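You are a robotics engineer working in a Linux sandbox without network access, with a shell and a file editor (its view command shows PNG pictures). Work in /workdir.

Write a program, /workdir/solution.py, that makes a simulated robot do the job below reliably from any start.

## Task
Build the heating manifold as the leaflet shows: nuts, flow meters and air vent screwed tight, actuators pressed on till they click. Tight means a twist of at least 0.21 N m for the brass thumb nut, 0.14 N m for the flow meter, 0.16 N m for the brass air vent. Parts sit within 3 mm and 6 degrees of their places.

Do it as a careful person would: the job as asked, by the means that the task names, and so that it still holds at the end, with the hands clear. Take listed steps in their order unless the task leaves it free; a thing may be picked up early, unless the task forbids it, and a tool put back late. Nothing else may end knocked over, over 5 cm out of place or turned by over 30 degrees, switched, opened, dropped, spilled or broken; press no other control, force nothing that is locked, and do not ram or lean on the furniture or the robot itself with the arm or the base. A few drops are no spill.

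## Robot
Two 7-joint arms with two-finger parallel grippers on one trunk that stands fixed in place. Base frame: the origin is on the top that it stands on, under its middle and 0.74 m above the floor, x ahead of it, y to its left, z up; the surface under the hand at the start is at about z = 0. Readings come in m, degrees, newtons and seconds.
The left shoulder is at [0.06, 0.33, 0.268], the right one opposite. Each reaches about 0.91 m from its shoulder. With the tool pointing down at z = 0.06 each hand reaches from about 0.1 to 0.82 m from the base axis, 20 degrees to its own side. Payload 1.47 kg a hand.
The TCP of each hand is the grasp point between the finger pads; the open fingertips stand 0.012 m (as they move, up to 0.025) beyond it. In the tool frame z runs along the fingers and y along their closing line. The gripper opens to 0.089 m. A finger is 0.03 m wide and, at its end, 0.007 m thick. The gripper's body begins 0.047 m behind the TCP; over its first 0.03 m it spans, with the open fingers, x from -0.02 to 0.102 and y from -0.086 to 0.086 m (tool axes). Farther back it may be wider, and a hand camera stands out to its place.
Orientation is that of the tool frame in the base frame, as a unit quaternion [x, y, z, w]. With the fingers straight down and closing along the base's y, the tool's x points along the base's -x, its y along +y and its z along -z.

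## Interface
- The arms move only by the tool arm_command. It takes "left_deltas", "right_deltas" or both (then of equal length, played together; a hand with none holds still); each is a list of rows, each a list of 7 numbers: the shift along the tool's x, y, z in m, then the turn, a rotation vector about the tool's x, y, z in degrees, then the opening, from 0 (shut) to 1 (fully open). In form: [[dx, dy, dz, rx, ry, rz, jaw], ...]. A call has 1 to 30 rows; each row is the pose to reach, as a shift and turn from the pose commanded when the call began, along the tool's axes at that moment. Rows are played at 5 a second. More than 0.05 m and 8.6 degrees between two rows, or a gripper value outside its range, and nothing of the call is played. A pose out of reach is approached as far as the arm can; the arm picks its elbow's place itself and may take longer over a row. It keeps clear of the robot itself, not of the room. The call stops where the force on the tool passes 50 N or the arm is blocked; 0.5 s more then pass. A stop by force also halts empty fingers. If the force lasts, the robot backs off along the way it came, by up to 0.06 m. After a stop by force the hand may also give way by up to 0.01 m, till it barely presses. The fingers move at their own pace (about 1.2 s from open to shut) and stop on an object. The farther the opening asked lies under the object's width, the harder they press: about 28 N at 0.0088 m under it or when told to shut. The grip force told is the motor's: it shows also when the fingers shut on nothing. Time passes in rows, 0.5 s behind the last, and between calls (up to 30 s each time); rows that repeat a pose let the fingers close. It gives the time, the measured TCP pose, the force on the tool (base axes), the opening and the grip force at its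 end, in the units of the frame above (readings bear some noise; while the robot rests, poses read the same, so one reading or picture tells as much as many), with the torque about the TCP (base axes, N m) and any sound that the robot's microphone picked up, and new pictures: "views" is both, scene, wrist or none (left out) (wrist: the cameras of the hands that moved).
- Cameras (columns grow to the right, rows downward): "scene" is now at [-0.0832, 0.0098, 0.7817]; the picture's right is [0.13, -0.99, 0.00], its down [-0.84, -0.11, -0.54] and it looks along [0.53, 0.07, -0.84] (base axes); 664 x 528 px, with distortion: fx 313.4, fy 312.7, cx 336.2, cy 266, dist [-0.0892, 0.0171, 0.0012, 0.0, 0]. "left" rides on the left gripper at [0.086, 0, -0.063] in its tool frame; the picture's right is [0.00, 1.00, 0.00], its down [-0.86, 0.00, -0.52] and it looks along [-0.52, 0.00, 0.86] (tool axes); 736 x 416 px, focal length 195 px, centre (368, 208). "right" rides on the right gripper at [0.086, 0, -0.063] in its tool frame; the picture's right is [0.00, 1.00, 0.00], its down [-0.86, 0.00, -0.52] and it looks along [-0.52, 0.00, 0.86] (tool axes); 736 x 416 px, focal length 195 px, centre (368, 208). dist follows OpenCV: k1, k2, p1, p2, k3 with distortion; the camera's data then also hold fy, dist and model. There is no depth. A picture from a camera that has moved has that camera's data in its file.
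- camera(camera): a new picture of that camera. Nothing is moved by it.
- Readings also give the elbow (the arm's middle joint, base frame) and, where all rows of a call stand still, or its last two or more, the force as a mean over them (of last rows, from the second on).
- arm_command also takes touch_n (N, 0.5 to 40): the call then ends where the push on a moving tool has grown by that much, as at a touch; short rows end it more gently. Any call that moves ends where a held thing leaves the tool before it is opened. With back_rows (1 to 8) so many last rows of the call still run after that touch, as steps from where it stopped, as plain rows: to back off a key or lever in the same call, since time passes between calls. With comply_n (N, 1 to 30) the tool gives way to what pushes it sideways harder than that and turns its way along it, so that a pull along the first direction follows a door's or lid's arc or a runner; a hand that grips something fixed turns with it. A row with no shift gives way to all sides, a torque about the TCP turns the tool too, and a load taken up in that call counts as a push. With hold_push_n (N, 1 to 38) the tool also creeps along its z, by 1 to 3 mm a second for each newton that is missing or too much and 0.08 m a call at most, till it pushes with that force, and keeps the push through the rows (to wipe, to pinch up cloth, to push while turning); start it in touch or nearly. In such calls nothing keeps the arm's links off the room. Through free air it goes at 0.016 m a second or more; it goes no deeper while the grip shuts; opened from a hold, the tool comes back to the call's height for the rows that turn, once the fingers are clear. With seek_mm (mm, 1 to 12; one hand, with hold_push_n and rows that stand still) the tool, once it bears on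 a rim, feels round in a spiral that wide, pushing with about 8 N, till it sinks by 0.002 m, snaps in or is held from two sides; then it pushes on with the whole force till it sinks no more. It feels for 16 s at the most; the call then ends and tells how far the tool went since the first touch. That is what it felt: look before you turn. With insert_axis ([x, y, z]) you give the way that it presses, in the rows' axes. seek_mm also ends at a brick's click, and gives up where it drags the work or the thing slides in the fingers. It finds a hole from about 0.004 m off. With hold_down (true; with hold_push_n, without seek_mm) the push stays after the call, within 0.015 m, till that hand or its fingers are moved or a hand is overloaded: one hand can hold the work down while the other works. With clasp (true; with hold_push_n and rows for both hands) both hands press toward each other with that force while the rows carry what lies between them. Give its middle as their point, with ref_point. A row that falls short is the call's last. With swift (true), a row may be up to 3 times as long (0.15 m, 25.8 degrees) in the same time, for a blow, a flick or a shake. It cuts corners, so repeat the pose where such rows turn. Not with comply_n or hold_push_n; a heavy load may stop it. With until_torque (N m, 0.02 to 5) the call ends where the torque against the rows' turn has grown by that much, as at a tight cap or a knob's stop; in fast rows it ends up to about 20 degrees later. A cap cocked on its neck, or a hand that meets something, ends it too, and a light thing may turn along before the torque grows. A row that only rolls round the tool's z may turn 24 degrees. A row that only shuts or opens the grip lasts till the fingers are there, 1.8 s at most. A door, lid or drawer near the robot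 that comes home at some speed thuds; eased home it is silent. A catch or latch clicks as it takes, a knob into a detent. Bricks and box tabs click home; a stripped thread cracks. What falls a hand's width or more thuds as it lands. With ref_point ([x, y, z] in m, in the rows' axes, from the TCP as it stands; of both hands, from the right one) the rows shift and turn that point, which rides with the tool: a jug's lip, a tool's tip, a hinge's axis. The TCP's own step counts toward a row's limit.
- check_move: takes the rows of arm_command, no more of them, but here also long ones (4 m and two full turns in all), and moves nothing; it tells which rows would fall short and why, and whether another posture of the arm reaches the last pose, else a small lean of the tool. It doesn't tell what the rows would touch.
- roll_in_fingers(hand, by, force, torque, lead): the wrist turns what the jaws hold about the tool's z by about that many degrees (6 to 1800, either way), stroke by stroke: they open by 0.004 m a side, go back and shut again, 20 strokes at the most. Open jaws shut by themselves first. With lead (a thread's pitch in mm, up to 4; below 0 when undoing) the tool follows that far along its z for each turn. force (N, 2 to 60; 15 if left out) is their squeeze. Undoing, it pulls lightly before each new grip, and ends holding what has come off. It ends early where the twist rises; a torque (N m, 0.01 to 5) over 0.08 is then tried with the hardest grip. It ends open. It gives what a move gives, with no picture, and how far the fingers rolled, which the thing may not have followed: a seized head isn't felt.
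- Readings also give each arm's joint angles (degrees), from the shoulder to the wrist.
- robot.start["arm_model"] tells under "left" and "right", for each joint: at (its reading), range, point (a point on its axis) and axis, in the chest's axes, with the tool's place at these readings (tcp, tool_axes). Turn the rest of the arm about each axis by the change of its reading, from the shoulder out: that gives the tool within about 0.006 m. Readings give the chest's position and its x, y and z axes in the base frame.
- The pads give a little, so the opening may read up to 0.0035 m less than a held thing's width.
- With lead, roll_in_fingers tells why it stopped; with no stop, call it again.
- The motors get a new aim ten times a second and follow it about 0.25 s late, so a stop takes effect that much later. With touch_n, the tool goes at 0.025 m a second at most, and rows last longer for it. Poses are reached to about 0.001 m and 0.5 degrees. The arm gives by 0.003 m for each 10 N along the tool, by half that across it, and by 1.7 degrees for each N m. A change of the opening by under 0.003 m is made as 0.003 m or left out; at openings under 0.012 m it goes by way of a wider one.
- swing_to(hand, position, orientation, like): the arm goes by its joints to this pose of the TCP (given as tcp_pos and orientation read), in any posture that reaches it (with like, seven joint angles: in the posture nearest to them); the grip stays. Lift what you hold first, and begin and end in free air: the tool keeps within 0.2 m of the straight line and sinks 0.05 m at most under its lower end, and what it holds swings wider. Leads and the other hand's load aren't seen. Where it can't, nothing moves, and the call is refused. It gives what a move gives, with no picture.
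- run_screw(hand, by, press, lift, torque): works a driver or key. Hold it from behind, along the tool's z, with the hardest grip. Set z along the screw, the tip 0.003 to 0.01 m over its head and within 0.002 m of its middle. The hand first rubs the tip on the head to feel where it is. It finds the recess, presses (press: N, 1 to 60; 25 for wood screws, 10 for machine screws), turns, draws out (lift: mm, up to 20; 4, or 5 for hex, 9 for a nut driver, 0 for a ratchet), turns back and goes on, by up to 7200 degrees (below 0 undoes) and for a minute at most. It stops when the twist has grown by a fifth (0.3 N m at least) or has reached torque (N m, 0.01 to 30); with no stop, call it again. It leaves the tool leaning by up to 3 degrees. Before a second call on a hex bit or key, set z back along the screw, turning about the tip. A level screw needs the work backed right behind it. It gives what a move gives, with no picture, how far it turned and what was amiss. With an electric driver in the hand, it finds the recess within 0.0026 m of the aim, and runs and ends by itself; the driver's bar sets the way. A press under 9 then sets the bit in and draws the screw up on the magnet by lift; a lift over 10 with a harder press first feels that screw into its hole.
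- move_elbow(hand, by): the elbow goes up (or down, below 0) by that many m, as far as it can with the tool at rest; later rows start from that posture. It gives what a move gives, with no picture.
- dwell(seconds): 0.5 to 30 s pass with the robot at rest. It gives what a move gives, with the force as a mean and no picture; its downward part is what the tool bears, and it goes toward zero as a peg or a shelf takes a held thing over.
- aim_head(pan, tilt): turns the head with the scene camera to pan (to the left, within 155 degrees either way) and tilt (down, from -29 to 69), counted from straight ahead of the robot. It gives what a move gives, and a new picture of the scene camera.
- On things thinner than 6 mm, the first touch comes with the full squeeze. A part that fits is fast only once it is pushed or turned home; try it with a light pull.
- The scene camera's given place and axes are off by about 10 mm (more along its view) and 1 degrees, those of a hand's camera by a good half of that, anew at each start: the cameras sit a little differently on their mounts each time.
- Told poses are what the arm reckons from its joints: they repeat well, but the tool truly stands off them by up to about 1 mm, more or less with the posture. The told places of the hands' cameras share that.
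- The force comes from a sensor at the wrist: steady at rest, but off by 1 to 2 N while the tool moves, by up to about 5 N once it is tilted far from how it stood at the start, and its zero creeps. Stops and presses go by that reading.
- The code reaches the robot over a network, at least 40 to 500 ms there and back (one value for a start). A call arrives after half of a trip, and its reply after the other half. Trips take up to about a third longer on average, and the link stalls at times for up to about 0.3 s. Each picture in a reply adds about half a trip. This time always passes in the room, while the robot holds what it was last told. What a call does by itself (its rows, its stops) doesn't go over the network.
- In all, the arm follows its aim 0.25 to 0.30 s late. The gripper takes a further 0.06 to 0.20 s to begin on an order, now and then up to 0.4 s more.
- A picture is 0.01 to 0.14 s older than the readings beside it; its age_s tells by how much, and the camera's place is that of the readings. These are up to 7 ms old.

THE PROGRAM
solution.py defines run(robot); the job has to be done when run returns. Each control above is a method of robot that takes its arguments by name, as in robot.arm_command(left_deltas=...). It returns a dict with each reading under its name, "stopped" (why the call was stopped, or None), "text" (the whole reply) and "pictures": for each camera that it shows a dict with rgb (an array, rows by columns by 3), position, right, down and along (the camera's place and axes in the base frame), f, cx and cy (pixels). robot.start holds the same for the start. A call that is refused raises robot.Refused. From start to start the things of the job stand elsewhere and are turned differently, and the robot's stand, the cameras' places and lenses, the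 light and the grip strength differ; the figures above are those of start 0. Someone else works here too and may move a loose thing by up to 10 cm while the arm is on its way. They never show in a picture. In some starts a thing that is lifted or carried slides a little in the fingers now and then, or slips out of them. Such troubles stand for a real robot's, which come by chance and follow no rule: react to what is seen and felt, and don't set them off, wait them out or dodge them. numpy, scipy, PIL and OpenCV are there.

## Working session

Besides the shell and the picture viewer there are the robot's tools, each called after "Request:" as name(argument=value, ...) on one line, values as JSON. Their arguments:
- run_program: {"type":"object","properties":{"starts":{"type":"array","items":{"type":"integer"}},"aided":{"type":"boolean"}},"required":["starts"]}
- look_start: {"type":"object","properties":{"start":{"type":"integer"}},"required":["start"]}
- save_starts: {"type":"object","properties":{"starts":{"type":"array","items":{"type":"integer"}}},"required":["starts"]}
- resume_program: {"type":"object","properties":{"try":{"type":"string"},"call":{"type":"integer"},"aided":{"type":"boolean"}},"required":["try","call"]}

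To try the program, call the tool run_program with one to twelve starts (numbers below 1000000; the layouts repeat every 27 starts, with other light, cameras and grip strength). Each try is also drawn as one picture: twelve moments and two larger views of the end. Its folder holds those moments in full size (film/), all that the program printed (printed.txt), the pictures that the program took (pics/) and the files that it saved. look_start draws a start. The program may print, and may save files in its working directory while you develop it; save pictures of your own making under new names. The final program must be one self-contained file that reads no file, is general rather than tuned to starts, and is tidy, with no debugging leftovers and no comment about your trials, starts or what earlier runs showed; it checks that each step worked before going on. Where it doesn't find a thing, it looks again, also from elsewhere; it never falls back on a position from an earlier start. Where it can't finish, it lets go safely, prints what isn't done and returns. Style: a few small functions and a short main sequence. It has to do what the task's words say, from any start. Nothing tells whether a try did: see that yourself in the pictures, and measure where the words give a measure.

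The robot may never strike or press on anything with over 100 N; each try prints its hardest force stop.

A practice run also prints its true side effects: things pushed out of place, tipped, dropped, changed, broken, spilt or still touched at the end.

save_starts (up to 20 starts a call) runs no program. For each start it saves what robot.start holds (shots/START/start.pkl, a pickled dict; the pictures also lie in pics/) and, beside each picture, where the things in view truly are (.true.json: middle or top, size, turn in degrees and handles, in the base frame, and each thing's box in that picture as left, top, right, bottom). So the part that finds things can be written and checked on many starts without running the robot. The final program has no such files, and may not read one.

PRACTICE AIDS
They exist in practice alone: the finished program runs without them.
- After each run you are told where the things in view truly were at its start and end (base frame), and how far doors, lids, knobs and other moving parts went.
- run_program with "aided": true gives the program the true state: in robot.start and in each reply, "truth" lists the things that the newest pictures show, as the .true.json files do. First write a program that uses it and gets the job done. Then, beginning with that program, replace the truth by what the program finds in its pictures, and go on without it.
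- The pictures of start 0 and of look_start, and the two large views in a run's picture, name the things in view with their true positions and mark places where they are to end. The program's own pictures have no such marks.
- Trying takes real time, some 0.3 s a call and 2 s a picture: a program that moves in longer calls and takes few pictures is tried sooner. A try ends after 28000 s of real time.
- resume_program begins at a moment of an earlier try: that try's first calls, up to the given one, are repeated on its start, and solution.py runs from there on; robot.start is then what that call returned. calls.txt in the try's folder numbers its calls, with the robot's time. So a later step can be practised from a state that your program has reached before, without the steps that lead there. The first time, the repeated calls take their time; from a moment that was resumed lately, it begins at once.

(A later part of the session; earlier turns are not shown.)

Request:
run_program(starts=[423,450,477,500,501,502,503,505,506,507,508,509], aided=true)

```text
start 423: the program ran to its end; ended at 910 s after 310 calls; force stops 0; side effects: none; picture: runs/034_start423/film.png
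truly, at the start (base frame, m): red flow bar middle [0.385, 0.493, 0.048], turned -40.0 degrees; blue return bar middle [0.358, 0.345, 0.051], turned 0.0 degrees; clamp strap middle [0.168, 0.368, 0.017], turned 178.0 degrees; clamp strap middle [0.193, -0.019, 0.013], turned 86.0 degrees; red lock collar middle [0.426, -0.337, 0.013], turned -180.0 degrees; red lock collar middle [0.456, -0.256, 0.016], turned -17.0 degrees; red lock collar middle [0.257, -0.339, 0.012], turned 14.0 degrees; red thermometer middle [0.481, -0.342, 0.016], turned -53.0 degrees; blue thermometer middle [0.333, -0.339, 0.016], turned 68.0 degrees; brass thumb nut middle [0.172, 0.035, 0.016], turned -1.0 degrees; brass thumb nut middle [0.149, -0.124, 0.011], turned -162.0 degrees; flow meter middle [0.3, -0.236, 0.02], turned -23.0 degrees; flow meter middle [0.204, -0.307, 0.02], turned 164.0 degrees; flow meter middle [0.152, -0.221, 0.015], turned -65.0 degrees; brass air vent middle [0.379, -0.265, 0.025], turned -64.0 degrees; white actuator middle [0.363, -0.128, 0.03], turned 45.0 degrees
truly, at the end (base frame, m): red flow bar middle [0.403, 0.101, 0.06], turned -90.0 degrees; blue return bar middle [0.313, 0.1, 0.06], turned -90.0 degrees; clamp strap middle [0.359, 0.011, 0.079], turned 88.0 degrees; clamp strap middle [0.359, 0.187, 0.079], turned 90.0 degrees; red lock collar middle [0.426, -0.338, 0.012], turned -180.0 degrees; red lock collar middle [0.456, -0.256, 0.016], turned -17.0 degrees; red lock collar middle [0.257, -0.339, 0.012], turned 14.0 degrees; red thermometer middle [0.481, -0.342, 0.016], turned -53.0 degrees; blue thermometer middle [0.333, -0.339, 0.016], turned 68.0 degrees; brass thumb nut middle [0.358, 0.188, 0.094], turned -37.0 degrees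; brass thumb nut middle [0.358, 0.012, 0.094], turned 160.0 degrees; flow meter middle [0.3, -0.236, 0.02], turned -23.0 degrees; flow meter middle [0.204, -0.307, 0.02], turned 164.0 degrees; flow meter middle [0.152, -0.221, 0.015], turned -62.0 degrees; brass air vent middle [0.379, -0.265, 0.025], turned -64.0 degrees; white actuator middle [0.363, -0.128, 0.03], turned 45.0 degrees
The manifold is built.

start 450: the program ran to its end; ended at 1048 s after 370 calls; force stops 0; side effects: none; picture: runs/034_start450/film.png
truly, at the start (base frame, m): red flow bar middle [0.385, 0.493, 0.048], turned -40.0 degrees; blue return bar middle [0.358, 0.345, 0.051], turned 0.0 degrees; clamp strap middle [0.168, 0.368, 0.017], turned 178.0 degrees; clamp strap middle [0.193, -0.019, 0.013], turned 86.0 degrees; red lock collar middle [0.426, -0.337, 0.013], turned -180.0 degrees; red lock collar middle [0.456, -0.256, 0.016], turned -17.0 degrees; red lock collar middle [0.257, -0.339, 0.012], turned 14.0 degrees; red thermometer middle [0.481, -0.342, 0.016], turned -54.0 degrees; blue thermometer middle [0.333, -0.339, 0.016], turned 68.0 degrees; brass thumb nut middle [0.172, 0.035, 0.016], turned -1.0 degrees; brass thumb nut middle [0.149, -0.124, 0.011], turned -162.0 degrees; flow meter middle [0.299, -0.236, 0.02], turned -23.0 degrees; flow meter middle [0.204, -0.307, 0.02], turned 164.0 degrees; flow meter middle [0.152, -0.221, 0.015], turned -65.0 degrees; brass air vent middle [0.379, -0.265, 0.025], turned -64.0 degrees; white actuator middle [0.363, -0.128, 0.03], turned 45.0 degrees
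truly, at the end (base frame, m): red flow bar middle [0.404, 0.099, 0.06], turned -90.0 degrees; blue return bar middle [0.314, 0.099, 0.06], turned -90.0 degrees; clamp strap middle [0.359, 0.011, 0.079], turned 90.0 degrees; clamp strap middle [0.359, 0.186, 0.079], turned 88.0 degrees; red lock collar middle [0.426, -0.338, 0.012], turned -180.0 degrees; red lock collar middle [0.456, -0.256, 0.016], turned -17.0 degrees; red lock collar middle [0.257, -0.34, 0.012], turned 14.0 degrees; red thermometer middle [0.481, -0.342, 0.016], turned -54.0 degrees; blue thermometer middle [0.333, -0.339, 0.016], turned 68.0 degrees; brass thumb nut middle [0.358, 0.188, 0.094], turned -31.0 degrees; brass thumb nut middle [0.358, 0.012, 0.094], turned 166.0 degrees; flow meter middle [0.3, -0.236, 0.02], turned -23.0 degrees; flow meter middle [0.204, -0.307, 0.02], turned 164.0 degrees; flow meter middle [0.152, -0.221, 0.015], turned -61.0 degrees; brass air vent middle [0.379, -0.265, 0.025], turned -64.0 degrees; white actuator middle [0.363, -0.128, 0.03], turned 45.0 degrees
Trying again, as the strap does not sit on its seat.
The manifold is built.

start 477: the program ran to its end; ended at 1066 s after 327 calls; force stops 0; side effects: none; picture: runs/034_start477/film.png
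truly, at the start (base frame, m): red flow bar middle [0.385, 0.493, 0.048], turned -40.0 degrees; blue return bar middle [0.358, 0.345, 0.051], turned 0.0 degrees; clamp strap middle [0.193, -0.019, 0.013], turned 86.0 degrees; red lock collar middle [0.426, -0.337, 0.013], turned -180.0 degrees; red lock collar middle [0.456, -0.256, 0.016], turned -17.0 degrees; red lock collar middle [0.257, -0.339, 0.012], turned 14.0 degrees; red thermometer middle [0.481, -0.342, 0.016], turned -54.0 degrees; blue thermometer middle [0.333, -0.339, 0.016], turned 68.0 degrees; brass thumb nut middle [0.172, 0.035, 0.016], turned -1.0 degrees; brass thumb nut middle [0.149, -0.124, 0.011], turned -162.0 degrees; flow meter middle [0.299, -0.236, 0.02], turned -23.0 degrees; flow meter middle [0.204, -0.307, 0.02], turned 164.0 degrees; flow meter middle [0.152, -0.221, 0.015], turned -65.0 degrees; brass air vent middle [0.379, -0.265, 0.025], turned -64.0 degrees; white actuator middle [0.363, -0.128, 0.03], turned 45.0 degrees; white actuator middle [0.353, -0.193, 0.035], turned -90.0 degrees
truly, at the end (base frame, m): red flow bar middle [0.403, 0.1, 0.06], turned -90.0 degrees; blue return bar middle [0.313, 0.099, 0.06], turned -90.0 degrees; clamp strap middle [0.358, 0.013, 0.079], turned 87.0 degrees; clamp strap middle [0.358, 0.189, 0.079], turned 90.0 degrees; red lock collar middle [0.426, -0.338, 0.012], turned -180.0 degrees; red lock collar middle [0.456, -0.256, 0.016], turned -17.0 degrees; red lock collar middle [0.257, -0.34, 0.012], turned 14.0 degrees; red thermometer middle [0.481, -0.342, 0.016], turned -54.0 degrees; blue thermometer middle [0.333, -0.339, 0.016], turned 68.0 degrees; brass thumb nut middle [0.358, 0.188, 0.094], turned -25.0 degrees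; brass thumb nut middle [0.358, 0.012, 0.094], turned 164.0 degrees; flow meter middle [0.3, -0.236, 0.02], turned -23.0 degrees; flow meter middle [0.204, -0.307, 0.02], turned 164.0 degrees; flow meter middle [0.152, -0.221, 0.015], turned -61.0 degrees; brass air vent middle [0.379, -0.265, 0.025], turned -64.0 degrees; white actuator middle [0.363, -0.128, 0.03], turned 45.0 degrees
The manifold is built.

start 500: the program ran to its end; ended at 1122 s after 345 calls; force stops 0; side effects: none; picture: runs/034_start500/film.png
truly, at the start (base frame, m): red flow bar middle [0.358, 0.335, 0.051], turned 0.0 degrees; blue return bar middle [0.321, 0.414, 0.047], turned -6.0 degrees; clamp strap middle [0.378, 0.226, 0.017], turned -150.0 degrees; clamp strap middle [0.163, 0.146, 0.012], turned -80.0 degrees; red lock collar middle [0.284, -0.279, 0.016], turned 52.0 degrees; red lock collar middle [0.287, -0.348, 0.016], turned -91.0 degrees; red lock collar middle [0.219, -0.108, 0.016], turned -15.0 degrees; red thermometer middle [0.162, -0.352, 0.025], turned 93.0 degrees; blue thermometer middle [0.356, -0.266, 0.025], turned 160.0 degrees; brass thumb nut middle [0.206, 0.243, 0.016], turned 139.0 degrees; brass thumb nut middle [0.442, -0.191, 0.016], turned 88.0 degrees; flow meter middle [0.29, -0.215, 0.02], turned 165.0 degrees; flow meter middle [0.367, -0.212, 0.02], turned -91.0 degrees; flow meter middle [0.226, -0.246, 0.02], turned -145.0 degrees; brass air vent middle [0.484, -0.287, 0.025], turned -94.0 degrees; white actuator middle [0.375, -0.349, 0.03], turned 112.0 degrees
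truly, at the end (base frame, m): red flow bar middle [0.404, 0.0, 0.06], turned -90.0 degrees; blue return bar middle [0.314, 0.0, 0.06], turned -90.0 degrees; clamp strap middle [0.359, 0.087, 0.079], turned 88.0 degrees; clamp strap middle [0.358, -0.089, 0.079], turned -93.0 degrees; red lock collar middle [0.284, -0.279, 0.016], turned 52.0 degrees; red lock collar middle [0.287, -0.348, 0.016], turned -91.0 degrees; red lock collar middle [0.219, -0.108, 0.016], turned -15.0 degrees; red thermometer middle [0.162, -0.352, 0.025], turned 93.0 degrees; blue thermometer middle [0.356, -0.266, 0.025], turned 160.0 degrees; brass thumb nut middle [0.358, -0.088, 0.094], turned 112.0 degrees; brass thumb nut middle [0.358, 0.088, 0.094], turned 65.0 degrees; flow meter middle [0.29, -0.215, 0.02], turned 165.0 degrees; flow meter middle [0.367, -0.212, 0.02], turned -91.0 degrees; flow meter middle [0.226, -0.246, 0.02], turned -145.0 degrees; brass air vent middle [0.484, -0.287, 0.025], turned -94.0 degrees; white actuator middle [0.375, -0.349, 0.03], turned 112.0 degrees
The manifold is built.

start 501: the program ran to its end; ended at 918 s after 271 calls; force stops 0; side effects: none; picture: runs/034_start501/film.png
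truly, at the start (base frame, m): red flow bar middle [0.342, 0.398, 0.05], turned -21.0 degrees; blue return bar middle [0.408, 0.295, 0.051], turned 0.0 degrees; clamp strap middle [0.241, 0.149, 0.017], turned -165.0 degrees; clamp strap middle [0.257, -0.133, 0.017], turned -14.0 degrees; red lock collar middle [0.374, -0.141, 0.016], turned -34.0 degrees; red lock collar middle [0.328, -0.253, 0.016], turned -90.0 degrees; red lock collar middle [0.457, -0.275, 0.016], turned 73.0 degrees; red thermometer middle [0.573, -0.334, 0.025], turned 57.0 degrees; blue thermometer middle [0.464, -0.439, 0.016], turned 161.0 degrees; brass thumb nut middle [0.217, 0.293, 0.016], turned 53.0 degrees; brass thumb nut middle [0.332, -0.308, 0.016], turned 4.0 degrees; flow meter middle [0.403, -0.301, 0.02], turned 4.0 degrees; flow meter middle [0.158, -0.258, 0.011], turned -44.0 degrees; flow meter middle [0.259, -0.257, 0.02], turned -164.0 degrees; brass air vent middle [0.19, -0.143, 0.02], turned -177.0 degrees; white actuator middle [0.372, -0.394, 0.026], turned -114.0 degrees
truly, at the end (base frame, m): red flow bar middle [0.453, 0.05, 0.06], turned -90.0 degrees; blue return bar middle [0.364, 0.05, 0.06], turned -90.0 degrees; clamp strap middle [0.409, 0.137, 0.079], turned -90.0 degrees; clamp strap middle [0.409, -0.039, 0.079], turned -90.0 degrees; red lock collar middle [0.374, -0.141, 0.016], turned -34.0 degrees; red lock collar middle [0.328, -0.253, 0.016], turned -90.0 degrees; red lock collar middle [0.457, -0.275, 0.016], turned 73.0 degrees; red thermometer middle [0.573, -0.334, 0.025], turned 57.0 degrees; blue thermometer middle [0.464, -0.439, 0.016], turned 161.0 degrees; brass thumb nut middle [0.408, -0.038, 0.094], turned 23.0 degrees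; brass thumb nut middle [0.408, 0.138, 0.094], turned 3.0 degrees; flow meter middle [0.403, -0.301, 0.02], turned 5.0 degrees; flow meter middle [0.158, -0.258, 0.011], turned -44.0 degrees; flow meter middle [0.259, -0.257, 0.02], turned -164.0 degrees; brass air vent middle [0.189, -0.146, 0.018], turned -134.0 degrees; white actuator middle [0.372, -0.395, 0.025], turned -115.0 degrees
The manifold is built.

start 502: the program ran to its end; ended at 932 s after 311 calls; force stops 0; side effects: none; picture: runs/034_start502/film.png
truly, at the start (base frame, m): red flow bar middle [0.318, 0.486, 0.048], turned -39.0 degrees; blue return bar middle [0.358, 0.345, 0.051], turned 0.0 degrees; clamp strap middle [0.173, 0.196, 0.017], turned -162.0 degrees; clamp strap middle [0.234, 0.068, 0.017], turned -1.0 degrees; red lock collar middle [0.174, 0.025, 0.016], turned 35.0 degrees; red lock collar middle [0.3, -0.337, 0.013], turned -11.0 degrees; red lock collar middle [0.364, -0.266, 0.016], turned -75.0 degrees; red thermometer middle [0.395, -0.344, 0.012], turned -173.0 degrees; blue thermometer middle [0.366, -0.205, 0.025], turned 172.0 degrees; brass thumb nut middle [0.272, 0.291, 0.016], turned -22.0 degrees; brass thumb nut middle [0.23, -0.259, 0.016], turned 131.0 degrees; flow meter middle [0.477, -0.28, 0.02], turned 171.0 degrees; flow meter middle [0.149, -0.116, 0.015], turned -115.0 degrees; flow meter middle [0.21, -0.201, 0.02], turned -162.0 degrees; brass air vent middle [0.454, -0.347, 0.02], turned -89.0 degrees; white actuator middle [0.268, -0.096, 0.03], turned -37.0 degrees
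truly, at the end (base frame, m): red flow bar middle [0.403, 0.1, 0.06], turned -90.0 degrees; blue return bar middle [0.314, 0.1, 0.06], turned -90.0 degrees; clamp strap middle [0.359, 0.189, 0.079], turned -91.0 degrees; clamp strap middle [0.359, 0.011, 0.079], turned -90.0 degrees; red lock collar middle [0.174, 0.025, 0.016], turned 35.0 degrees; red lock collar middle [0.3, -0.338, 0.013], turned -12.0 degrees; red lock collar middle [0.364, -0.266, 0.016], turned -75.0 degrees; red thermometer middle [0.395, -0.344, 0.012], turned -173.0 degrees; blue thermometer middle [0.366, -0.205, 0.025], turned 172.0 degrees; brass thumb nut middle [0.358, 0.188, 0.094], turned -55.0 degrees; brass thumb nut middle [0.358, 0.012, 0.094], turned 99.0 degrees; flow meter middle [0.477, -0.28, 0.02], turned 171.0 degrees; flow meter middle [0.148, -0.117, 0.015], turned -115.0 degrees; flow meter middle [0.21, -0.201, 0.02], turned -162.0 degrees; brass air vent middle [0.451, -0.348, 0.02], turned -123.0 degrees; white actuator middle [0.268, -0.095, 0.03], turned -37.0 degrees
Trying again, as the strap does not sit on its seat.
The manifold is built.

start 503: the program ran to its end; ended at 1100 s after 317 calls; force stops 0; side effects: none; picture: runs/034_start503/film.png
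truly, at the start (base frame, m): red flow bar middle [0.434, 0.289, 0.048], turned -2.0 degrees; blue return bar middle [0.408, 0.245, 0.051], turned 0.0 degrees; clamp strap middle [0.2, 0.143, 0.012], turned 77.0 degrees; clamp strap middle [0.203, 0.081, 0.012], turned -99.0 degrees; red lock collar middle [0.229, -0.411, 0.016], turned -113.0 degrees; red lock collar middle [0.423, -0.436, 0.013], turned -105.0 degrees; red lock collar middle [0.222, -0.148, 0.016], turned 75.0 degrees; red thermometer middle [0.289, -0.443, 0.016], turned -53.0 degrees; blue thermometer middle [0.569, -0.279, 0.025], turned -109.0 degrees; brass thumb nut middle [0.281, 0.357, 0.016], turned -23.0 degrees; brass thumb nut middle [0.319, -0.187, 0.016], turned 13.0 degrees; flow meter middle [0.311, -0.377, 0.02], turned 179.0 degrees; flow meter middle [0.219, -0.336, 0.018], turned -85.0 degrees; flow meter middle [0.319, -0.317, 0.02], turned -157.0 degrees; brass air vent middle [0.253, -0.199, 0.025], turned 88.0 degrees; white actuator middle [0.233, 0.013, 0.03], turned 74.0 degrees
truly, at the end (base frame, m): red flow bar middle [0.453, -0.001, 0.06], turned -90.0 degrees; blue return bar middle [0.363, -0.001, 0.06], turned -90.0 degrees; clamp strap middle [0.409, -0.089, 0.079], turned 88.0 degrees; clamp strap middle [0.409, 0.087, 0.079], turned -92.0 degrees; red lock collar middle [0.229, -0.411, 0.016], turned -113.0 degrees; red lock collar middle [0.423, -0.437, 0.013], turned -106.0 degrees; red lock collar middle [0.222, -0.148, 0.016], turned 75.0 degrees; red thermometer middle [0.289, -0.443, 0.016], turned -53.0 degrees; blue thermometer middle [0.569, -0.279, 0.025], turned -109.0 degrees; brass thumb nut middle [0.408, -0.088, 0.094], turned -52.0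 degrees; brass thumb nut middle [0.408, 0.088, 0.094], turned -27.0 degrees; flow meter middle [0.311, -0.377, 0.02], turned 179.0 degrees; flow meter middle [0.22, -0.337, 0.018], turned -85.0 degrees; flow meter middle [0.32, -0.317, 0.02], turned -157.0 degrees; brass air vent middle [0.253, -0.199, 0.025], turned 88.0 degrees; white actuator middle [0.233, 0.013, 0.03], turned 74.0 degrees
Trying again, as the fingers did not close on the red bar.
The manifold is built.

start 505: the program ran to its end; ended at 1092 s after 301 calls; force stops 0; side effects: none; picture: runs/034_start505/film.png
truly, at the start (base frame, m): red flow bar middle [0.32, 0.383, 0.047], turned 175.0 degrees; blue return bar middle [0.34, 0.248, 0.05], turned 1.0 degrees; clamp strap middle [0.242, 0.035, 0.013], turned -75.0 degrees; clamp strap middle [0.203, -0.215, 0.013], turned 8.0 degrees; red lock collar middle [0.37, -0.301, 0.016], turned 113.0 degrees; red lock collar middle [0.543, -0.346, 0.016], turned 34.0 degrees; red lock collar middle [0.454, -0.44, 0.012], turned -139.0 degrees; red thermometer middle [0.484, -0.304, 0.027], turned -7.0 degrees; blue thermometer middle [0.528, -0.44, 0.016], turned -127.0 degrees; brass thumb nut middle [0.406, 0.319, 0.016], turned 7.0 degrees; brass thumb nut middle [0.221, -0.111, 0.016], turned -72.0 degrees; flow meter middle [0.197, -0.356, 0.016], turned -168.0 degrees; flow meter middle [0.45, -0.206, 0.02], turned -141.0 degrees; flow meter middle [0.405, -0.436, 0.016], turned -62.0 degrees; brass air vent middle [0.293, -0.029, 0.025], turned 68.0 degrees; white actuator middle [0.275, -0.254, 0.03], turned 43.0 degrees
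truly, at the end (base frame, m): red flow bar middle [0.453, 0.0, 0.06], turned -90.0 degrees; blue return bar middle [0.362, 0.0, 0.06], turned -90.0 degrees; clamp strap middle [0.408, 0.087, 0.079], turned -90.0 degrees; clamp strap middle [0.408, -0.089, 0.079], turned 90.0 degrees; red lock collar middle [0.37, -0.301, 0.016], turned 113.0 degrees; red lock collar middle [0.543, -0.346, 0.016], turned 34.0 degrees; red lock collar middle [0.454, -0.441, 0.012], turned -137.0 degrees; red thermometer middle [0.493, -0.324, 0.027], turned 23.0 degrees; blue thermometer middle [0.528, -0.44, 0.016], turned -127.0 degrees; brass thumb nut middle [0.408, 0.088, 0.094], turned -32.0 degrees; brass thumb nut middle [0.408, -0.088, 0.094], turned -110.0 degrees; flow meter middle [0.197, -0.356, 0.016], turned -168.0 degrees; flow meter middle [0.45, -0.206, 0.02], turned -141.0 degrees; flow meter middle [0.407, -0.439, 0.015], turned -57.0 degrees; brass air vent middle [0.293, -0.029, 0.025], turned 68.0 degrees; white actuator middle [0.275, -0.254, 0.03], turned 43.0 degrees
The manifold is built.

start 506: the program ran to its end; ended at 2793 s after 507 calls; force stops 0; side effects: none; picture: runs/034_start506/film.png
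truly, at the start (base frame, m): red flow bar middle [0.39, 0.506, 0.048], turned 21.0 degrees; blue return bar middle [0.364, 0.381, 0.051], turned 172.0 degrees; clamp strap middle [0.153, 0.193, 0.013], turned -166.0 degrees; clamp strap middle [0.193, 0.022, 0.014], turned -62.0 degrees; red lock collar middle [0.45, -0.307, 0.016], turned -53.0 degrees; red lock collar middle [0.291, -0.243, 0.016], turned -99.0 degrees; red lock collar middle [0.383, -0.335, 0.013], turned -110.0 degrees; red thermometer middle [0.522, -0.259, 0.025], turned -39.0 degrees; blue thermometer middle [0.274, -0.342, 0.016], turned -60.0 degrees; brass thumb nut middle [0.4, 0.29, 0.016], turned -2.0 degrees; brass thumb nut middle [0.228, -0.169, 0.016], turned 57.0 degrees; flow meter middle [0.178, -0.218, 0.02], turned -64.0 degrees; flow meter middle [0.5, -0.155, 0.02], turned 171.0 degrees; flow meter middle [0.147, -0.164, 0.016], turned -158.0 degrees; brass air vent middle [0.428, -0.12, 0.037], turned -90.0 degrees; white actuator middle [0.363, -0.213, 0.03], turned -102.0 degrees
truly, at the end (base frame, m): red flow bar middle [0.403, 0.098, 0.061], turned -90.0 degrees; blue return bar middle [0.314, 0.099, 0.061], turned -90.0 degrees; clamp strap middle [0.358, 0.013, 0.08], turned 88.0 degrees; clamp strap middle [0.359, 0.189, 0.08], turned -99.0 degrees; red lock collar middle [0.45, -0.307, 0.016], turned -53.0 degrees; red lock collar middle [0.291, -0.243, 0.016], turned -99.0 degrees; red lock collar middle [0.383, -0.34, 0.012], turned -106.0 degrees; red thermometer middle [0.522, -0.259, 0.025], turned -39.0 degrees; blue thermometer middle [0.274, -0.342, 0.016], turned -60.0 degrees; brass thumb nut middle [0.359, 0.188, 0.094], turned 158.0 degrees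; brass thumb nut middle [0.228, -0.169, 0.016], turned 57.0 degrees; flow meter middle [0.179, -0.218, 0.02], turned -64.0 degrees; flow meter middle [0.5, -0.155, 0.02], turned 171.0 degrees; flow meter middle [0.147, -0.162, 0.016], turned 172.0 degrees; brass air vent middle [0.428, -0.12, 0.037], turned -90.0 degrees; white actuator middle [0.363, -0.213, 0.03], turned -102.0 degrees
Trying again, as there is no room for the left hand.
Trying again, as the nut slipped.
Trying again, as the nut did not get tight.
Trying again, as the nut did not get tight.
Trying again, as the nut did not get tight.
Trying again, as the nut did not get tight.
Trying again, as the nut did not get tight.
Trying again, as the nut did not get tight.
Trying again, as the nut did not get tight.
Trying again, as the nut did not get tight.
r/dev/rec.py", line 15, in call
    if time.time()-s.t0>LIMIT: raise RuntimeError('real time limit')
                               ^^^^^^^^^^^^^^^^^^^^^^^^^^^^^^^^^^^^^
RuntimeError: real time limit

start 507: the program ran to its end; ended at 1029 s after 312 calls; force stops 0; side effects: none; picture: runs/034_start507/film.png
truly, at the start (base frame, m): red flow bar middle [0.408, 0.335, 0.051], turned 0.0 degrees; blue return bar middle [0.408, 0.245, 0.051], turned 0.0 degrees; clamp strap middle [0.221, 0.081, 0.012], turned 68.0 degrees; clamp strap middle [0.268, -0.085, 0.017], turned 0.0 degrees; red lock collar middle [0.333, -0.325, 0.016], turned -43.0 degrees; red lock collar middle [0.499, -0.446, 0.011], turned -24.0 degrees; red lock collar middle [0.461, -0.202, 0.016], turned -89.0 degrees; red thermometer middle [0.562, -0.379, 0.025], turned 106.0 degrees; blue thermometer middle [0.262, -0.401, 0.025], turned -123.0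 degrees; brass thumb nut middle [0.343, 0.379, 0.016], turned -87.0 degrees; brass thumb nut middle [0.195, -0.3, 0.009], turned 59.0 degrees; flow meter middle [0.529, -0.261, 0.02], turned -74.0 degrees; flow meter middle [0.503, -0.341, 0.02], turned 147.0 degrees; flow meter middle [0.351, -0.191, 0.02], turned 152.0 degrees; brass air vent middle [0.434, -0.348, 0.025], turned 80.0 degrees; white actuator middle [0.262, -0.241, 0.03], turned -12.0 degrees
truly, at the end (base frame, m): red flow bar middle [0.453, 0.0, 0.06], turned -90.0 degrees; blue return bar middle [0.363, 0.0, 0.06], turned -90.0 degrees; clamp strap middle [0.408, -0.087, 0.079], turned 91.0 degrees; clamp strap middle [0.409, 0.089, 0.079], turned 91.0 degrees; red lock collar middle [0.333, -0.325, 0.016], turned -43.0 degrees; red lock collar middle [0.499, -0.447, 0.011], turned -24.0 degrees; red lock collar middle [0.461, -0.202, 0.016], turned -89.0 degrees; red thermometer middle [0.562, -0.379, 0.025], turned 106.0 degrees; blue thermometer middle [0.262, -0.401, 0.025], turned -123.0 degrees; brass thumb nut middle [0.408, 0.088, 0.094], turned -127.0 degrees; brass thumb nut middle [0.408, -0.088, 0.094], turned -21.0 degrees; flow meter middle [0.529, -0.261, 0.02], turned -74.0 degrees; flow meter middle [0.503, -0.341, 0.02], turned 147.0 degrees; flow meter middle [0.363, -0.219, 0.02], turned 105.0 degrees; brass air vent middle [0.434, -0.348, 0.025], turned 80.0 degrees; white actuator middle [0.262, -0.241, 0.03], turned -12.0 degrees
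The manifold is built.

start 508: the program ran to its end; ended at 1933 s after 654 calls; force stops 0; side effects: none; picture: runs/034_start508/film.png
truly, at the start (base frame, m): red flow bar middle [0.45, 0.473, 0.047], turned -25.0 degrees; blue return bar middle [0.408, 0.295, 0.051], turned 0.0 degrees; clamp strap middle [0.211, 0.09, 0.017], turned 0.0 degrees; clamp strap middle [0.268, -0.035, 0.017], turned 0.0 degrees; red lock collar middle [0.367, -0.151, 0.016], turned -25.0 degrees; red lock collar middle [0.335, -0.396, 0.011], turned -62.0 degrees; red lock collar middle [0.449, -0.185, 0.016], turned -80.0 degrees; red thermometer middle [0.277, -0.359, 0.025], turned -20.0 degrees; blue thermometer middle [0.215, -0.224, 0.025], turned -97.0 degrees; brass thumb nut middle [0.287, 0.195, 0.016], turned -90.0 degrees; brass thumb nut middle [0.284, -0.158, 0.016], turned 85.0 degrees; flow meter middle [0.203, -0.374, 0.016], turned 80.0 degrees; flow meter middle [0.297, -0.286, 0.02], turned -93.0 degrees; flow meter middle [0.442, -0.254, 0.02], turned -168.0 degrees; brass air vent middle [0.535, -0.214, 0.025], turned -47.0 degrees; white actuator middle [0.393, -0.325, 0.03], turned -59.0 degrees
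truly, at the end (base frame, m): red flow bar middle [0.453, 0.051, 0.061], turned -90.0 degrees; blue return bar middle [0.362, 0.051, 0.06], turned -90.0 degrees; clamp strap middle [0.408, 0.139, 0.079], turned 88.0 degrees; clamp strap middle [0.408, -0.037, 0.08], turned -91.0 degrees; red lock collar middle [0.367, -0.151, 0.016], turned -25.0 degrees; red lock collar middle [0.335, -0.396, 0.011], turned -62.0 degrees; red lock collar middle [0.449, -0.185, 0.016], turned -80.0 degrees; red thermometer middle [0.277, -0.359, 0.025], turned -20.0 degrees; blue thermometer middle [0.215, -0.224, 0.025], turned -97.0 degrees; brass thumb nut middle [0.408, 0.138, 0.094], turned -118.0 degrees; brass thumb nut middle [0.425, 0.104, 0.024], turned -11.0 degrees; flow meter middle [0.202, -0.374, 0.016], turned 79.0 degrees; flow meter middle [0.297, -0.286, 0.02], turned -93.0 degrees; flow meter middle [0.442, -0.254, 0.02], turned -168.0 degrees; brass air vent middle [0.535, -0.214, 0.025], turned -47.0 degrees; white actuator middle [0.393, -0.325, 0.03], turned -59.0 degrees
Trying again, as the nut slipped.
Trying again, as the nut cannot be got at.
Trying again, as a part is lost.
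Trying again, as the nut cannot be got at.
Trying again, as a part is lost.
Trying again, as the nut cannot be got at.
Trying again, as no nut was found that can be taken.
Trying again, as no nut was found that can be taken.
Trying again, as a part is lost.
Trying again, as the nut cannot be got at.
Trying again, as a part is lost.
Stopped: the nut cannot be got at.
Not done: nut

start 509: the program ran to its end; ended at 1031 s after 315 calls; force stops 0; side effects: none; picture: runs/034_start509/film.png
truly, at the start (base frame, m): red flow bar middle [0.408, 0.385, 0.051], turned 0.0 degrees; blue return bar middle [0.392, 0.306, 0.051], turned -5.0 degrees; clamp strap middle [0.229, 0.112, 0.013], turned 113.0 degrees; clamp strap middle [0.194, -0.333, 0.01], turned -164.0 degrees; red lock collar middle [0.223, -0.199, 0.016], turned 114.0 degrees; red lock collar middle [0.395, -0.19, 0.016], turned -5.0 degrees; red lock collar middle [0.472, -0.365, 0.016], turned -143.0 degrees; red thermometer middle [0.558, -0.241, 0.025], turned 102.0 degrees; blue thermometer middle [0.296, -0.238, 0.025], turned -96.0 degrees; brass thumb nut middle [0.341, 0.448, 0.016], turned 11.0 degrees; brass thumb nut middle [0.336, -0.154, 0.016], turned 54.0 degrees; flow meter middle [0.248, -0.407, 0.014], turned -138.0 degrees; flow meter middle [0.471, -0.287, 0.02], turned -53.0 degrees; flow meter middle [0.418, -0.456, 0.011], turned -33.0 degrees; brass air vent middle [0.496, -0.145, 0.024], turned 57.0 degrees; white actuator middle [0.389, -0.315, 0.03], turned -174.0 degrees
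truly, at the end (base frame, m): red flow bar middle [0.452, 0.05, 0.06], turned -90.0 degrees; blue return bar middle [0.362, 0.05, 0.06], turned -90.0 degrees; clamp strap middle [0.408, 0.137, 0.079], turned -92.0 degrees; clamp strap middle [0.408, -0.039, 0.079], turned 86.0 degrees; red lock collar middle [0.223, -0.199, 0.016], turned 114.0 degrees; red lock collar middle [0.395, -0.19, 0.016], turned -5.0 degrees; red lock collar middle [0.472, -0.365, 0.016], turned -143.0 degrees; red thermometer middle [0.558, -0.241, 0.025], turned 102.0 degrees; blue thermometer middle [0.296, -0.238, 0.025], turned -96.0 degrees; brass thumb nut middle [0.408, -0.038, 0.094], turned -21.0 degrees; brass thumb nut middle [0.408, 0.138, 0.094], turned 15.0 degrees; flow meter middle [0.242, -0.052, 0.02], turned -146.0 degrees; flow meter middle [0.471, -0.287, 0.02], turned -53.0 degrees; flow meter middle [0.418, -0.456, 0.011], turned -33.0 degrees; brass air vent middle [0.496, -0.145, 0.024], turned 57.0 degrees; white actuator middle [0.389, -0.315, 0.03], turned -174.0 degrees
The manifold is built.
```

```bash
cd /workdir; n=$(grep -n "take nut" runs/034_start506/notes.txt | head -1 | cut -d: -f1); tail -n +$n runs/034_start506/notes.txt | cut -c1-230 | head -60; echo ======; n=$(grep -n "take nut" runs/034_start508/notes.txt | head -1 | cut -d: -f1); tail -n +$n runs/034_start508/notes.txt | cut -c1-230 | head -60
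```

```text
[239 507s] take nut(400,290,16|0){-0.2,-0.2,-0.0|0} left tilt 0 cost 0 fits 1 spare 16
[244 518s] TROUBLE the nut slipped
[264 561s] track [-0.41,0.66] -0.127 base [358.6,99.9] [1.06,0.52] [1.21,0.47] [1.34,0.46]
[264 561s] around nut(228,-168,16|0){-0.1,-0.8,0.2|0} nut(432,266,14|0){-0.2,-0.8,1.8|180} {}
[264 561s] === step 4
[269 575s] take nut(431,264,13|11){0.7,1.1,2.8|169} left tilt 3 cost 104 fits 0 spare 16
[276 591s] hold nut(434,264,81|11){0.1,1.1,3.0|169} [1.42,0.15] 27.5
[280 604s] laid down nut(193,41,17|11)
[286 613s] take nut(194,42,16|0){-0.2,0.4,-0.0|180} left tilt 0 cost 1 fits 1 spare 16
[292 624s] hold nut(194,42,83|0){-0.1,-0.4,0.7|180} [0.9,0.17] 27.2 SLID [-0.0,0.0,4.0] 0 1
[295 628s] hold nut(360,189,127|0){-0.7,-1.0,4.4|179} [1.68,0.28] 27.2
[295 628s] track [-0.24,0.49] 0.0474 base [358.4,100.4] [0.87,0.59] [1.65,0.41] [1.26,0.35]
[297 632s] poke [0.0,0.0] 12.6 [-0.1,0.05] [-0.5,-0.2,-1.4]
[299 635s] poke [1.5,0.0] 13.8 [2.2,-0.4] [-0.6,0.0,-0.5]
[301 638s] poke [-1.5,0.0] 0.205 [-1.4,-0.55] [2.6,0.0,-0.4]
[307 644s] track [-0.05,-0.01] -0.0233 base [358.3,100.4] [0.88,0.56] [1.53,0.47] [1.32,0.43]
[307 644s] inspect nut(359,188,99|0){-1.2,-0.3,-4.8|180} [0.29,-0.14,-1.19] [0.0,0.0,0.0] [1.23,0.39]
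[310 714s] roll [358.2,188.3,122.3]  | fingers rolled: 1160.0 | strokes: 7
[311 784s] roll [357.4,188.3,122.3]  | fingers rolled: 1070.0 | strokes: 7
[312 843s] roll [357.8,187.9,122.5]  | fingers rolled: 900.0 | strokes: 6
[313 902s] roll [357.3,188.5,122.3]  | fingers rolled: 900.0 | strokes: 6
[315 905s] TROUBLE the nut did not get tight
[319 910s] === step 4
[324 922s] track [-0.51,0.02] 0.192 base [358.1,100.4] [1.11,0.5] [1.28,0.44] [1.15,0.39]
[324 922s] inspect nut(359,189,99|0){-0.5,-0.7,-4.9|180} [0.11,0.26,-1.1] [-0.0,0.0,0.0] [1.21,0.38]
[327 992s] roll [357.8,189.2,122.5]  | fingers rolled: 1210.0 | strokes: 7
[328 1062s] roll [357.9,189.0,122.4]  | fingers rolled: 1120.0 | strokes: 7
[329 1122s] roll [358.0,187.8,122.1]  | fingers rolled: 890.0 | strokes: 6
[331 1124s] TROUBLE the nut did not get tight
[335 1129s] === step 4
[340 1141s] track [0.23,0.3] 0.0285 base [358.4,100.7] [1.1,0.49] [1.39,0.43] [1.32,0.4]
[340 1141s] inspect nut(359,189,98|0){-0.6,-0.7,-4.5|180} [-0.09,-0.04,-1.54] [0.0,-0.0,0.0] [1.15,0.38]
[343 1213s] roll [357.7,187.7,122.3]  | fingers rolled: 1210.0 | strokes: 7
[344 1273s] roll [358.3,187.9,122.3]  | fingers rolled: 910.0 | strokes: 6
[345 1343s] roll [358.0,187.5,122.2]  | fingers rolled: 1070.0 | strokes: 7
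[347 1345s] TROUBLE the nut did not get tight
[384 1418s] found actuator(365,-213,29|90){-1.6,0.2,0.6|0} actuator(304,-95,29|90) actuator(190,-292,29|90) red thermometer(522,-259,24|0){-0.4,0.0,0.6|0} blue thermometer(275,-342,15|0){-0.5,-0.3,0.8|0} vent(429,-120,37|0){-0.9,0
[384 1418s] === step 4
[389 1444s] track [-0.41,-0.69] 0.305 base [358.4,100.0] [1.23,0.56] [1.61,0.49] [1.49,0.39]
[389 1444s] inspect nut(358,188,99|0){-0.5,0.0,-5.3|180} [0.24,-0.05,-0.71] [0.0,0.0,0.0] [1.07,0.37]
[392 1511s] roll [357.3,187.8,122.2]  | fingers rolled: 930.0 | strokes: 6
[393 1581s] roll [357.5,186.8,122.5]  | fingers rolled: 1100.0 | strokes: 7
[394 1640s] roll [358.0,186.7,123.5]  | fingers rolled: 900.0 | strokes: 6
[395 1669s] roll [359.0,187.9,126.3]  | fingers rolled: 180.0 | strokes: 2 | stopped: the grip shut on nothing
[397 1672s] TROUBLE the nut did not get tight
[401 1676s] === step 4
[405 1680s] track [0.77,0.02] -0.367 base [358.6,100.0] [1.07,0.48] [1.61,0.46] [1.31,0.4]
[405 1680s] inspect nut(359,188,99|0){-0.2,-0.1,-5.3|180} [0.2,0.06,-0.75] [-0.0,0.0,0.0] [1.19,0.35]
[408 1748s] roll [358.8,187.0,122.4]  | fingers rolled: 1080.0 | strokes: 7
[409 1817s] roll [358.8,188.2,122.4]  | fingers rolled: 1060.0 | strokes: 7
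[410 1886s] roll [359.4,187.8,122.7]  | fingers rolled: 1080.0 | strokes: 7
[412 1889s] TROUBLE the nut did not get tight
[416 1894s] === step 4
[421 1900s] track [-0.13,-0.15] 0.197 base [358.8,99.9] [1.15,0.58] [1.75,0.48] [1.39,0.39]
[421 1900s] inspect nut(359,188,99|0){-0.2,0.1,-4.7|180} [0.36,-0.02,-1.35] [-0.0,0.0,0.0] [1.33,0.33]
[424 1967s] roll [359.1,187.6,122.4]  | fingers rolled: 960.0 | strokes: 6
[425 2026s] roll [358.2,187.0,122.8]  | fingers rolled: 920.0 | strokes: 6
[426 2090s] roll [357.6,187.5,123.7]  | fingers rolled: 900.0 | strokes: 6
[427 2118s] roll [359.8,188.8,129.6]  | fingers rolled: 180.0 | strokes: 2 | stopped: the grip shut on nothing
[429 2121s] TROUBLE the nut did not get tight
======
[231 505s] take nut(284,-158,16|0){-0.1,0.3,-0.1|0} right tilt 0 cost 0 fits 1 spare 16
[237 515s] hold nut(284,-158,84|0){-0.3,0.4,0.3|0} [1.59,0.26] 28.1
[239 519s] TROUBLE the nut slipped
[257 551s] track [0.21,0.46] 0.117 base [407.7,50.6] [0.71,0.56] [1.28,0.49] [1.46,0.48]
[257 551s] around nut(287,195,16|0){-0.1,0.3,0.1|0} nut(425,104,24|0){-0.1,0.3,0.1|0} {}
[257 551s] === step 4
[264 582s] TROUBLE the nut cannot be got at
[282 646s] track [0.06,-0.48] -0.0209 base [407.8,50.2] [0.79,0.6] [1.35,0.47] [1.45,0.44]
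[282 646s] around nut(287,195,16|0){-0.1,0.3,0.1|0} {'nut': 1}
[314 720s] found actuator(533,-373,30|90) actuator(392,-326,30|90){1.0,0.9,0.4|0} actuator(214,-82,29|90) red thermometer(276,-359,24|0){0.6,0.0,0.6|0} blue thermometer(215,-224,24|0){0.0,-0.1,0.9|0} vent(536,-214,24|90){-0.7,0.4,
[314 720s] TROUBLE a part is lost
[333 782s] track [-0.16,0.32] 0.043 base [407.6,50.5] [0.71,0.59] [1.16,0.47] [1.44,0.45]
[333 782s] around nut(287,195,16|0){-0.1,0.1,0.1|0} nut(425,103,24|0){0.1,0.5,-0.2|0} {}
[333 782s] === step 4
[340 812s] TROUBLE the nut cannot be got at
[358 876s] track [0.12,0.02] -0.0333 base [407.8,50.5] [0.78,0.57] [1.27,0.49] [1.52,0.46]
[358 876s] around nut(287,195,16|0){-0.1,0.1,0.1|0} {'nut': 1}
[392 954s] found actuator(533,-373,29|90) actuator(392,-326,29|90){1.2,0.7,0.6|0} actuator(214,-82,29|90) red thermometer(276,-359,24|0){0.5,0.1,0.5|0} blue thermometer(215,-224,24|0){0.0,-0.1,0.7|0} vent(536,-214,24|90){-1.2,0.1,
[392 954s] TROUBLE a part is lost
[411 1015s] track [0.01,0.06] 0.000596 base [407.8,50.6] [0.74,0.55] [1.38,0.47] [1.47,0.45]
[411 1015s] around nut(287,195,16|0){0.1,-0.1,0.1|0} nut(425,104,24|0){0.5,0.3,-0.2|0} {}
[411 1015s] === step 4
[418 1046s] TROUBLE the nut cannot be got at
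[437 1111s] track [-0.03,-0.05] -0.00296 base [407.7,50.5] [0.89,0.61] [1.25,0.49] [1.56,0.44]
[437 1111s] around nut(287,195,16|0){0.1,-0.1,0.1|0} nut(470,-381,16|147) {}
[437 1111s] === step 4
[442 1126s] take nut(286,194,16|0){0.6,0.7,0.1|0} left tilt 0 cost 0 fits 1 spare 16
[448 1137s] hold nut(287,194,84|0){0.4,1.3,0.0|0} [1.71,0.49] 27.6
[451 1140s] hold nut(408,138,127|0){0.6,1.2,0.9|0} [1.65,0.46] 27.6
[451 1140s] track [-0.26,0.09] 0.0274 base [407.5,50.6] [1.44,0.55] [1.21,0.44] [1.69,0.46]
[453 1145s] poke [0.0,0.0] 5.59 [0.07,-0.76] [-0.8,-0.1,1.4]
[459 1151s] track [0.24,0.2] -0.135 base [407.6,50.8] [0.9,0.56] [1.29,0.48] [1.64,0.42]
[459 1151s] inspect nut(408,138,99|0){0.2,-0.1,1.3|0} [-0.11,-0.7,-1.33] [0.0,-0.0,0.0] [1.68,0.54]
[462 1220s] roll [407.5,137.6,119.4] fingers rolled: 930.0 | strokes: 6
[463 1281s] roll [407.6,138.1,117.5] fingers rolled: 900.0 | strokes: 6
[464 1338s] roll [408.0,137.9,116.1] fingers rolled: 544.0 | strokes: 6 | stopped: the twist at the wrist rose to the torque asked for
[465 1389s] roll [407.6,138.0,114.7] fingers rolled: 242.0 | strokes: 8 | stopped: the twist at the wrist rose to the torque asked for
[467 1391s] === step 5
[473 1404s] gone nut(470,-381,16|147) [-1.82,0.07]
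[473 1404s] TROUBLE no nut was found that can be taken
[491 1438s] track [0.08,-0.13] 0.0854 base [407.6,50.7] [0.8,0.56] [1.31,0.49] [1.5,0.48]
[491 1438s] around nut(498,-107,122|45) {}
[491 1438s] === step 5
[495 1453s] gone nut(498,-107,122|45) [-2.3,0.0]
[495 1453s] TROUBLE no nut was found that can be taken
[514 1497s] track [0.14,0.02] 0.0681 base [407.8,50.7] [0.82,0.54] [1.36,0.47] [1.48,0.44]
[514 1497s] around {'nut': 1}
[546 1572s] found actuator(533,-373,29|90) actuator(392,-326,30|90){1.1,0.7,0.2|0} actuator(214,-82,29|90) red thermometer(277,-359,24|0){0.3,-0.1,0.6|0} blue thermometer(215,-224,24|0){0.1,-0.2,0.7|0} vent(536,-214,24|90){-0.7,0.
[546 1572s] TROUBLE a part is lost
[565 1631s] track [-0.14,-0.41] -0.0473 base [407.6,50.3] [0.77,0.62] [1.24,0.48] [1.55,0.43]
[565 1631s] around nut(425,104,23|0){-0.3,0.3,1.0|0} {}
[565 1631s] === step 5
[569 1652s] TROUBLE the nut cannot be got at
[587 1714s] track [0.14,0.01] 0.00118 base [407.8,50.3] [0.81,0.6] [1.31,0.48] [1.5,0.46]
[587 1714s] around {'nut': 1}
[621 1793s] found actuator(533,-373,29|90) actuator(392,-326,29|90){1.1,0.8,0.6|0} actuator(214,-82,29|90) red thermometer(276,-359,24|0){0.6,0.1,0.6|0} blue thermometer(215,-224,24|0){0.3,-0.0,0.8|0} vent(536,-214,24|90){-0.8,0.1
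[621 1793s] TROUBLE a part is lost
[641 1858s] track [0.03,0.46] 0.0428 base [407.8,50.7] [0.73,0.54] [1.44,0.46] [1.48,0.44]
[641 1858s] around nut(425,104,24|0){0.4,0.4,-0.3|0} {}
[641 1858s] === step 5
```

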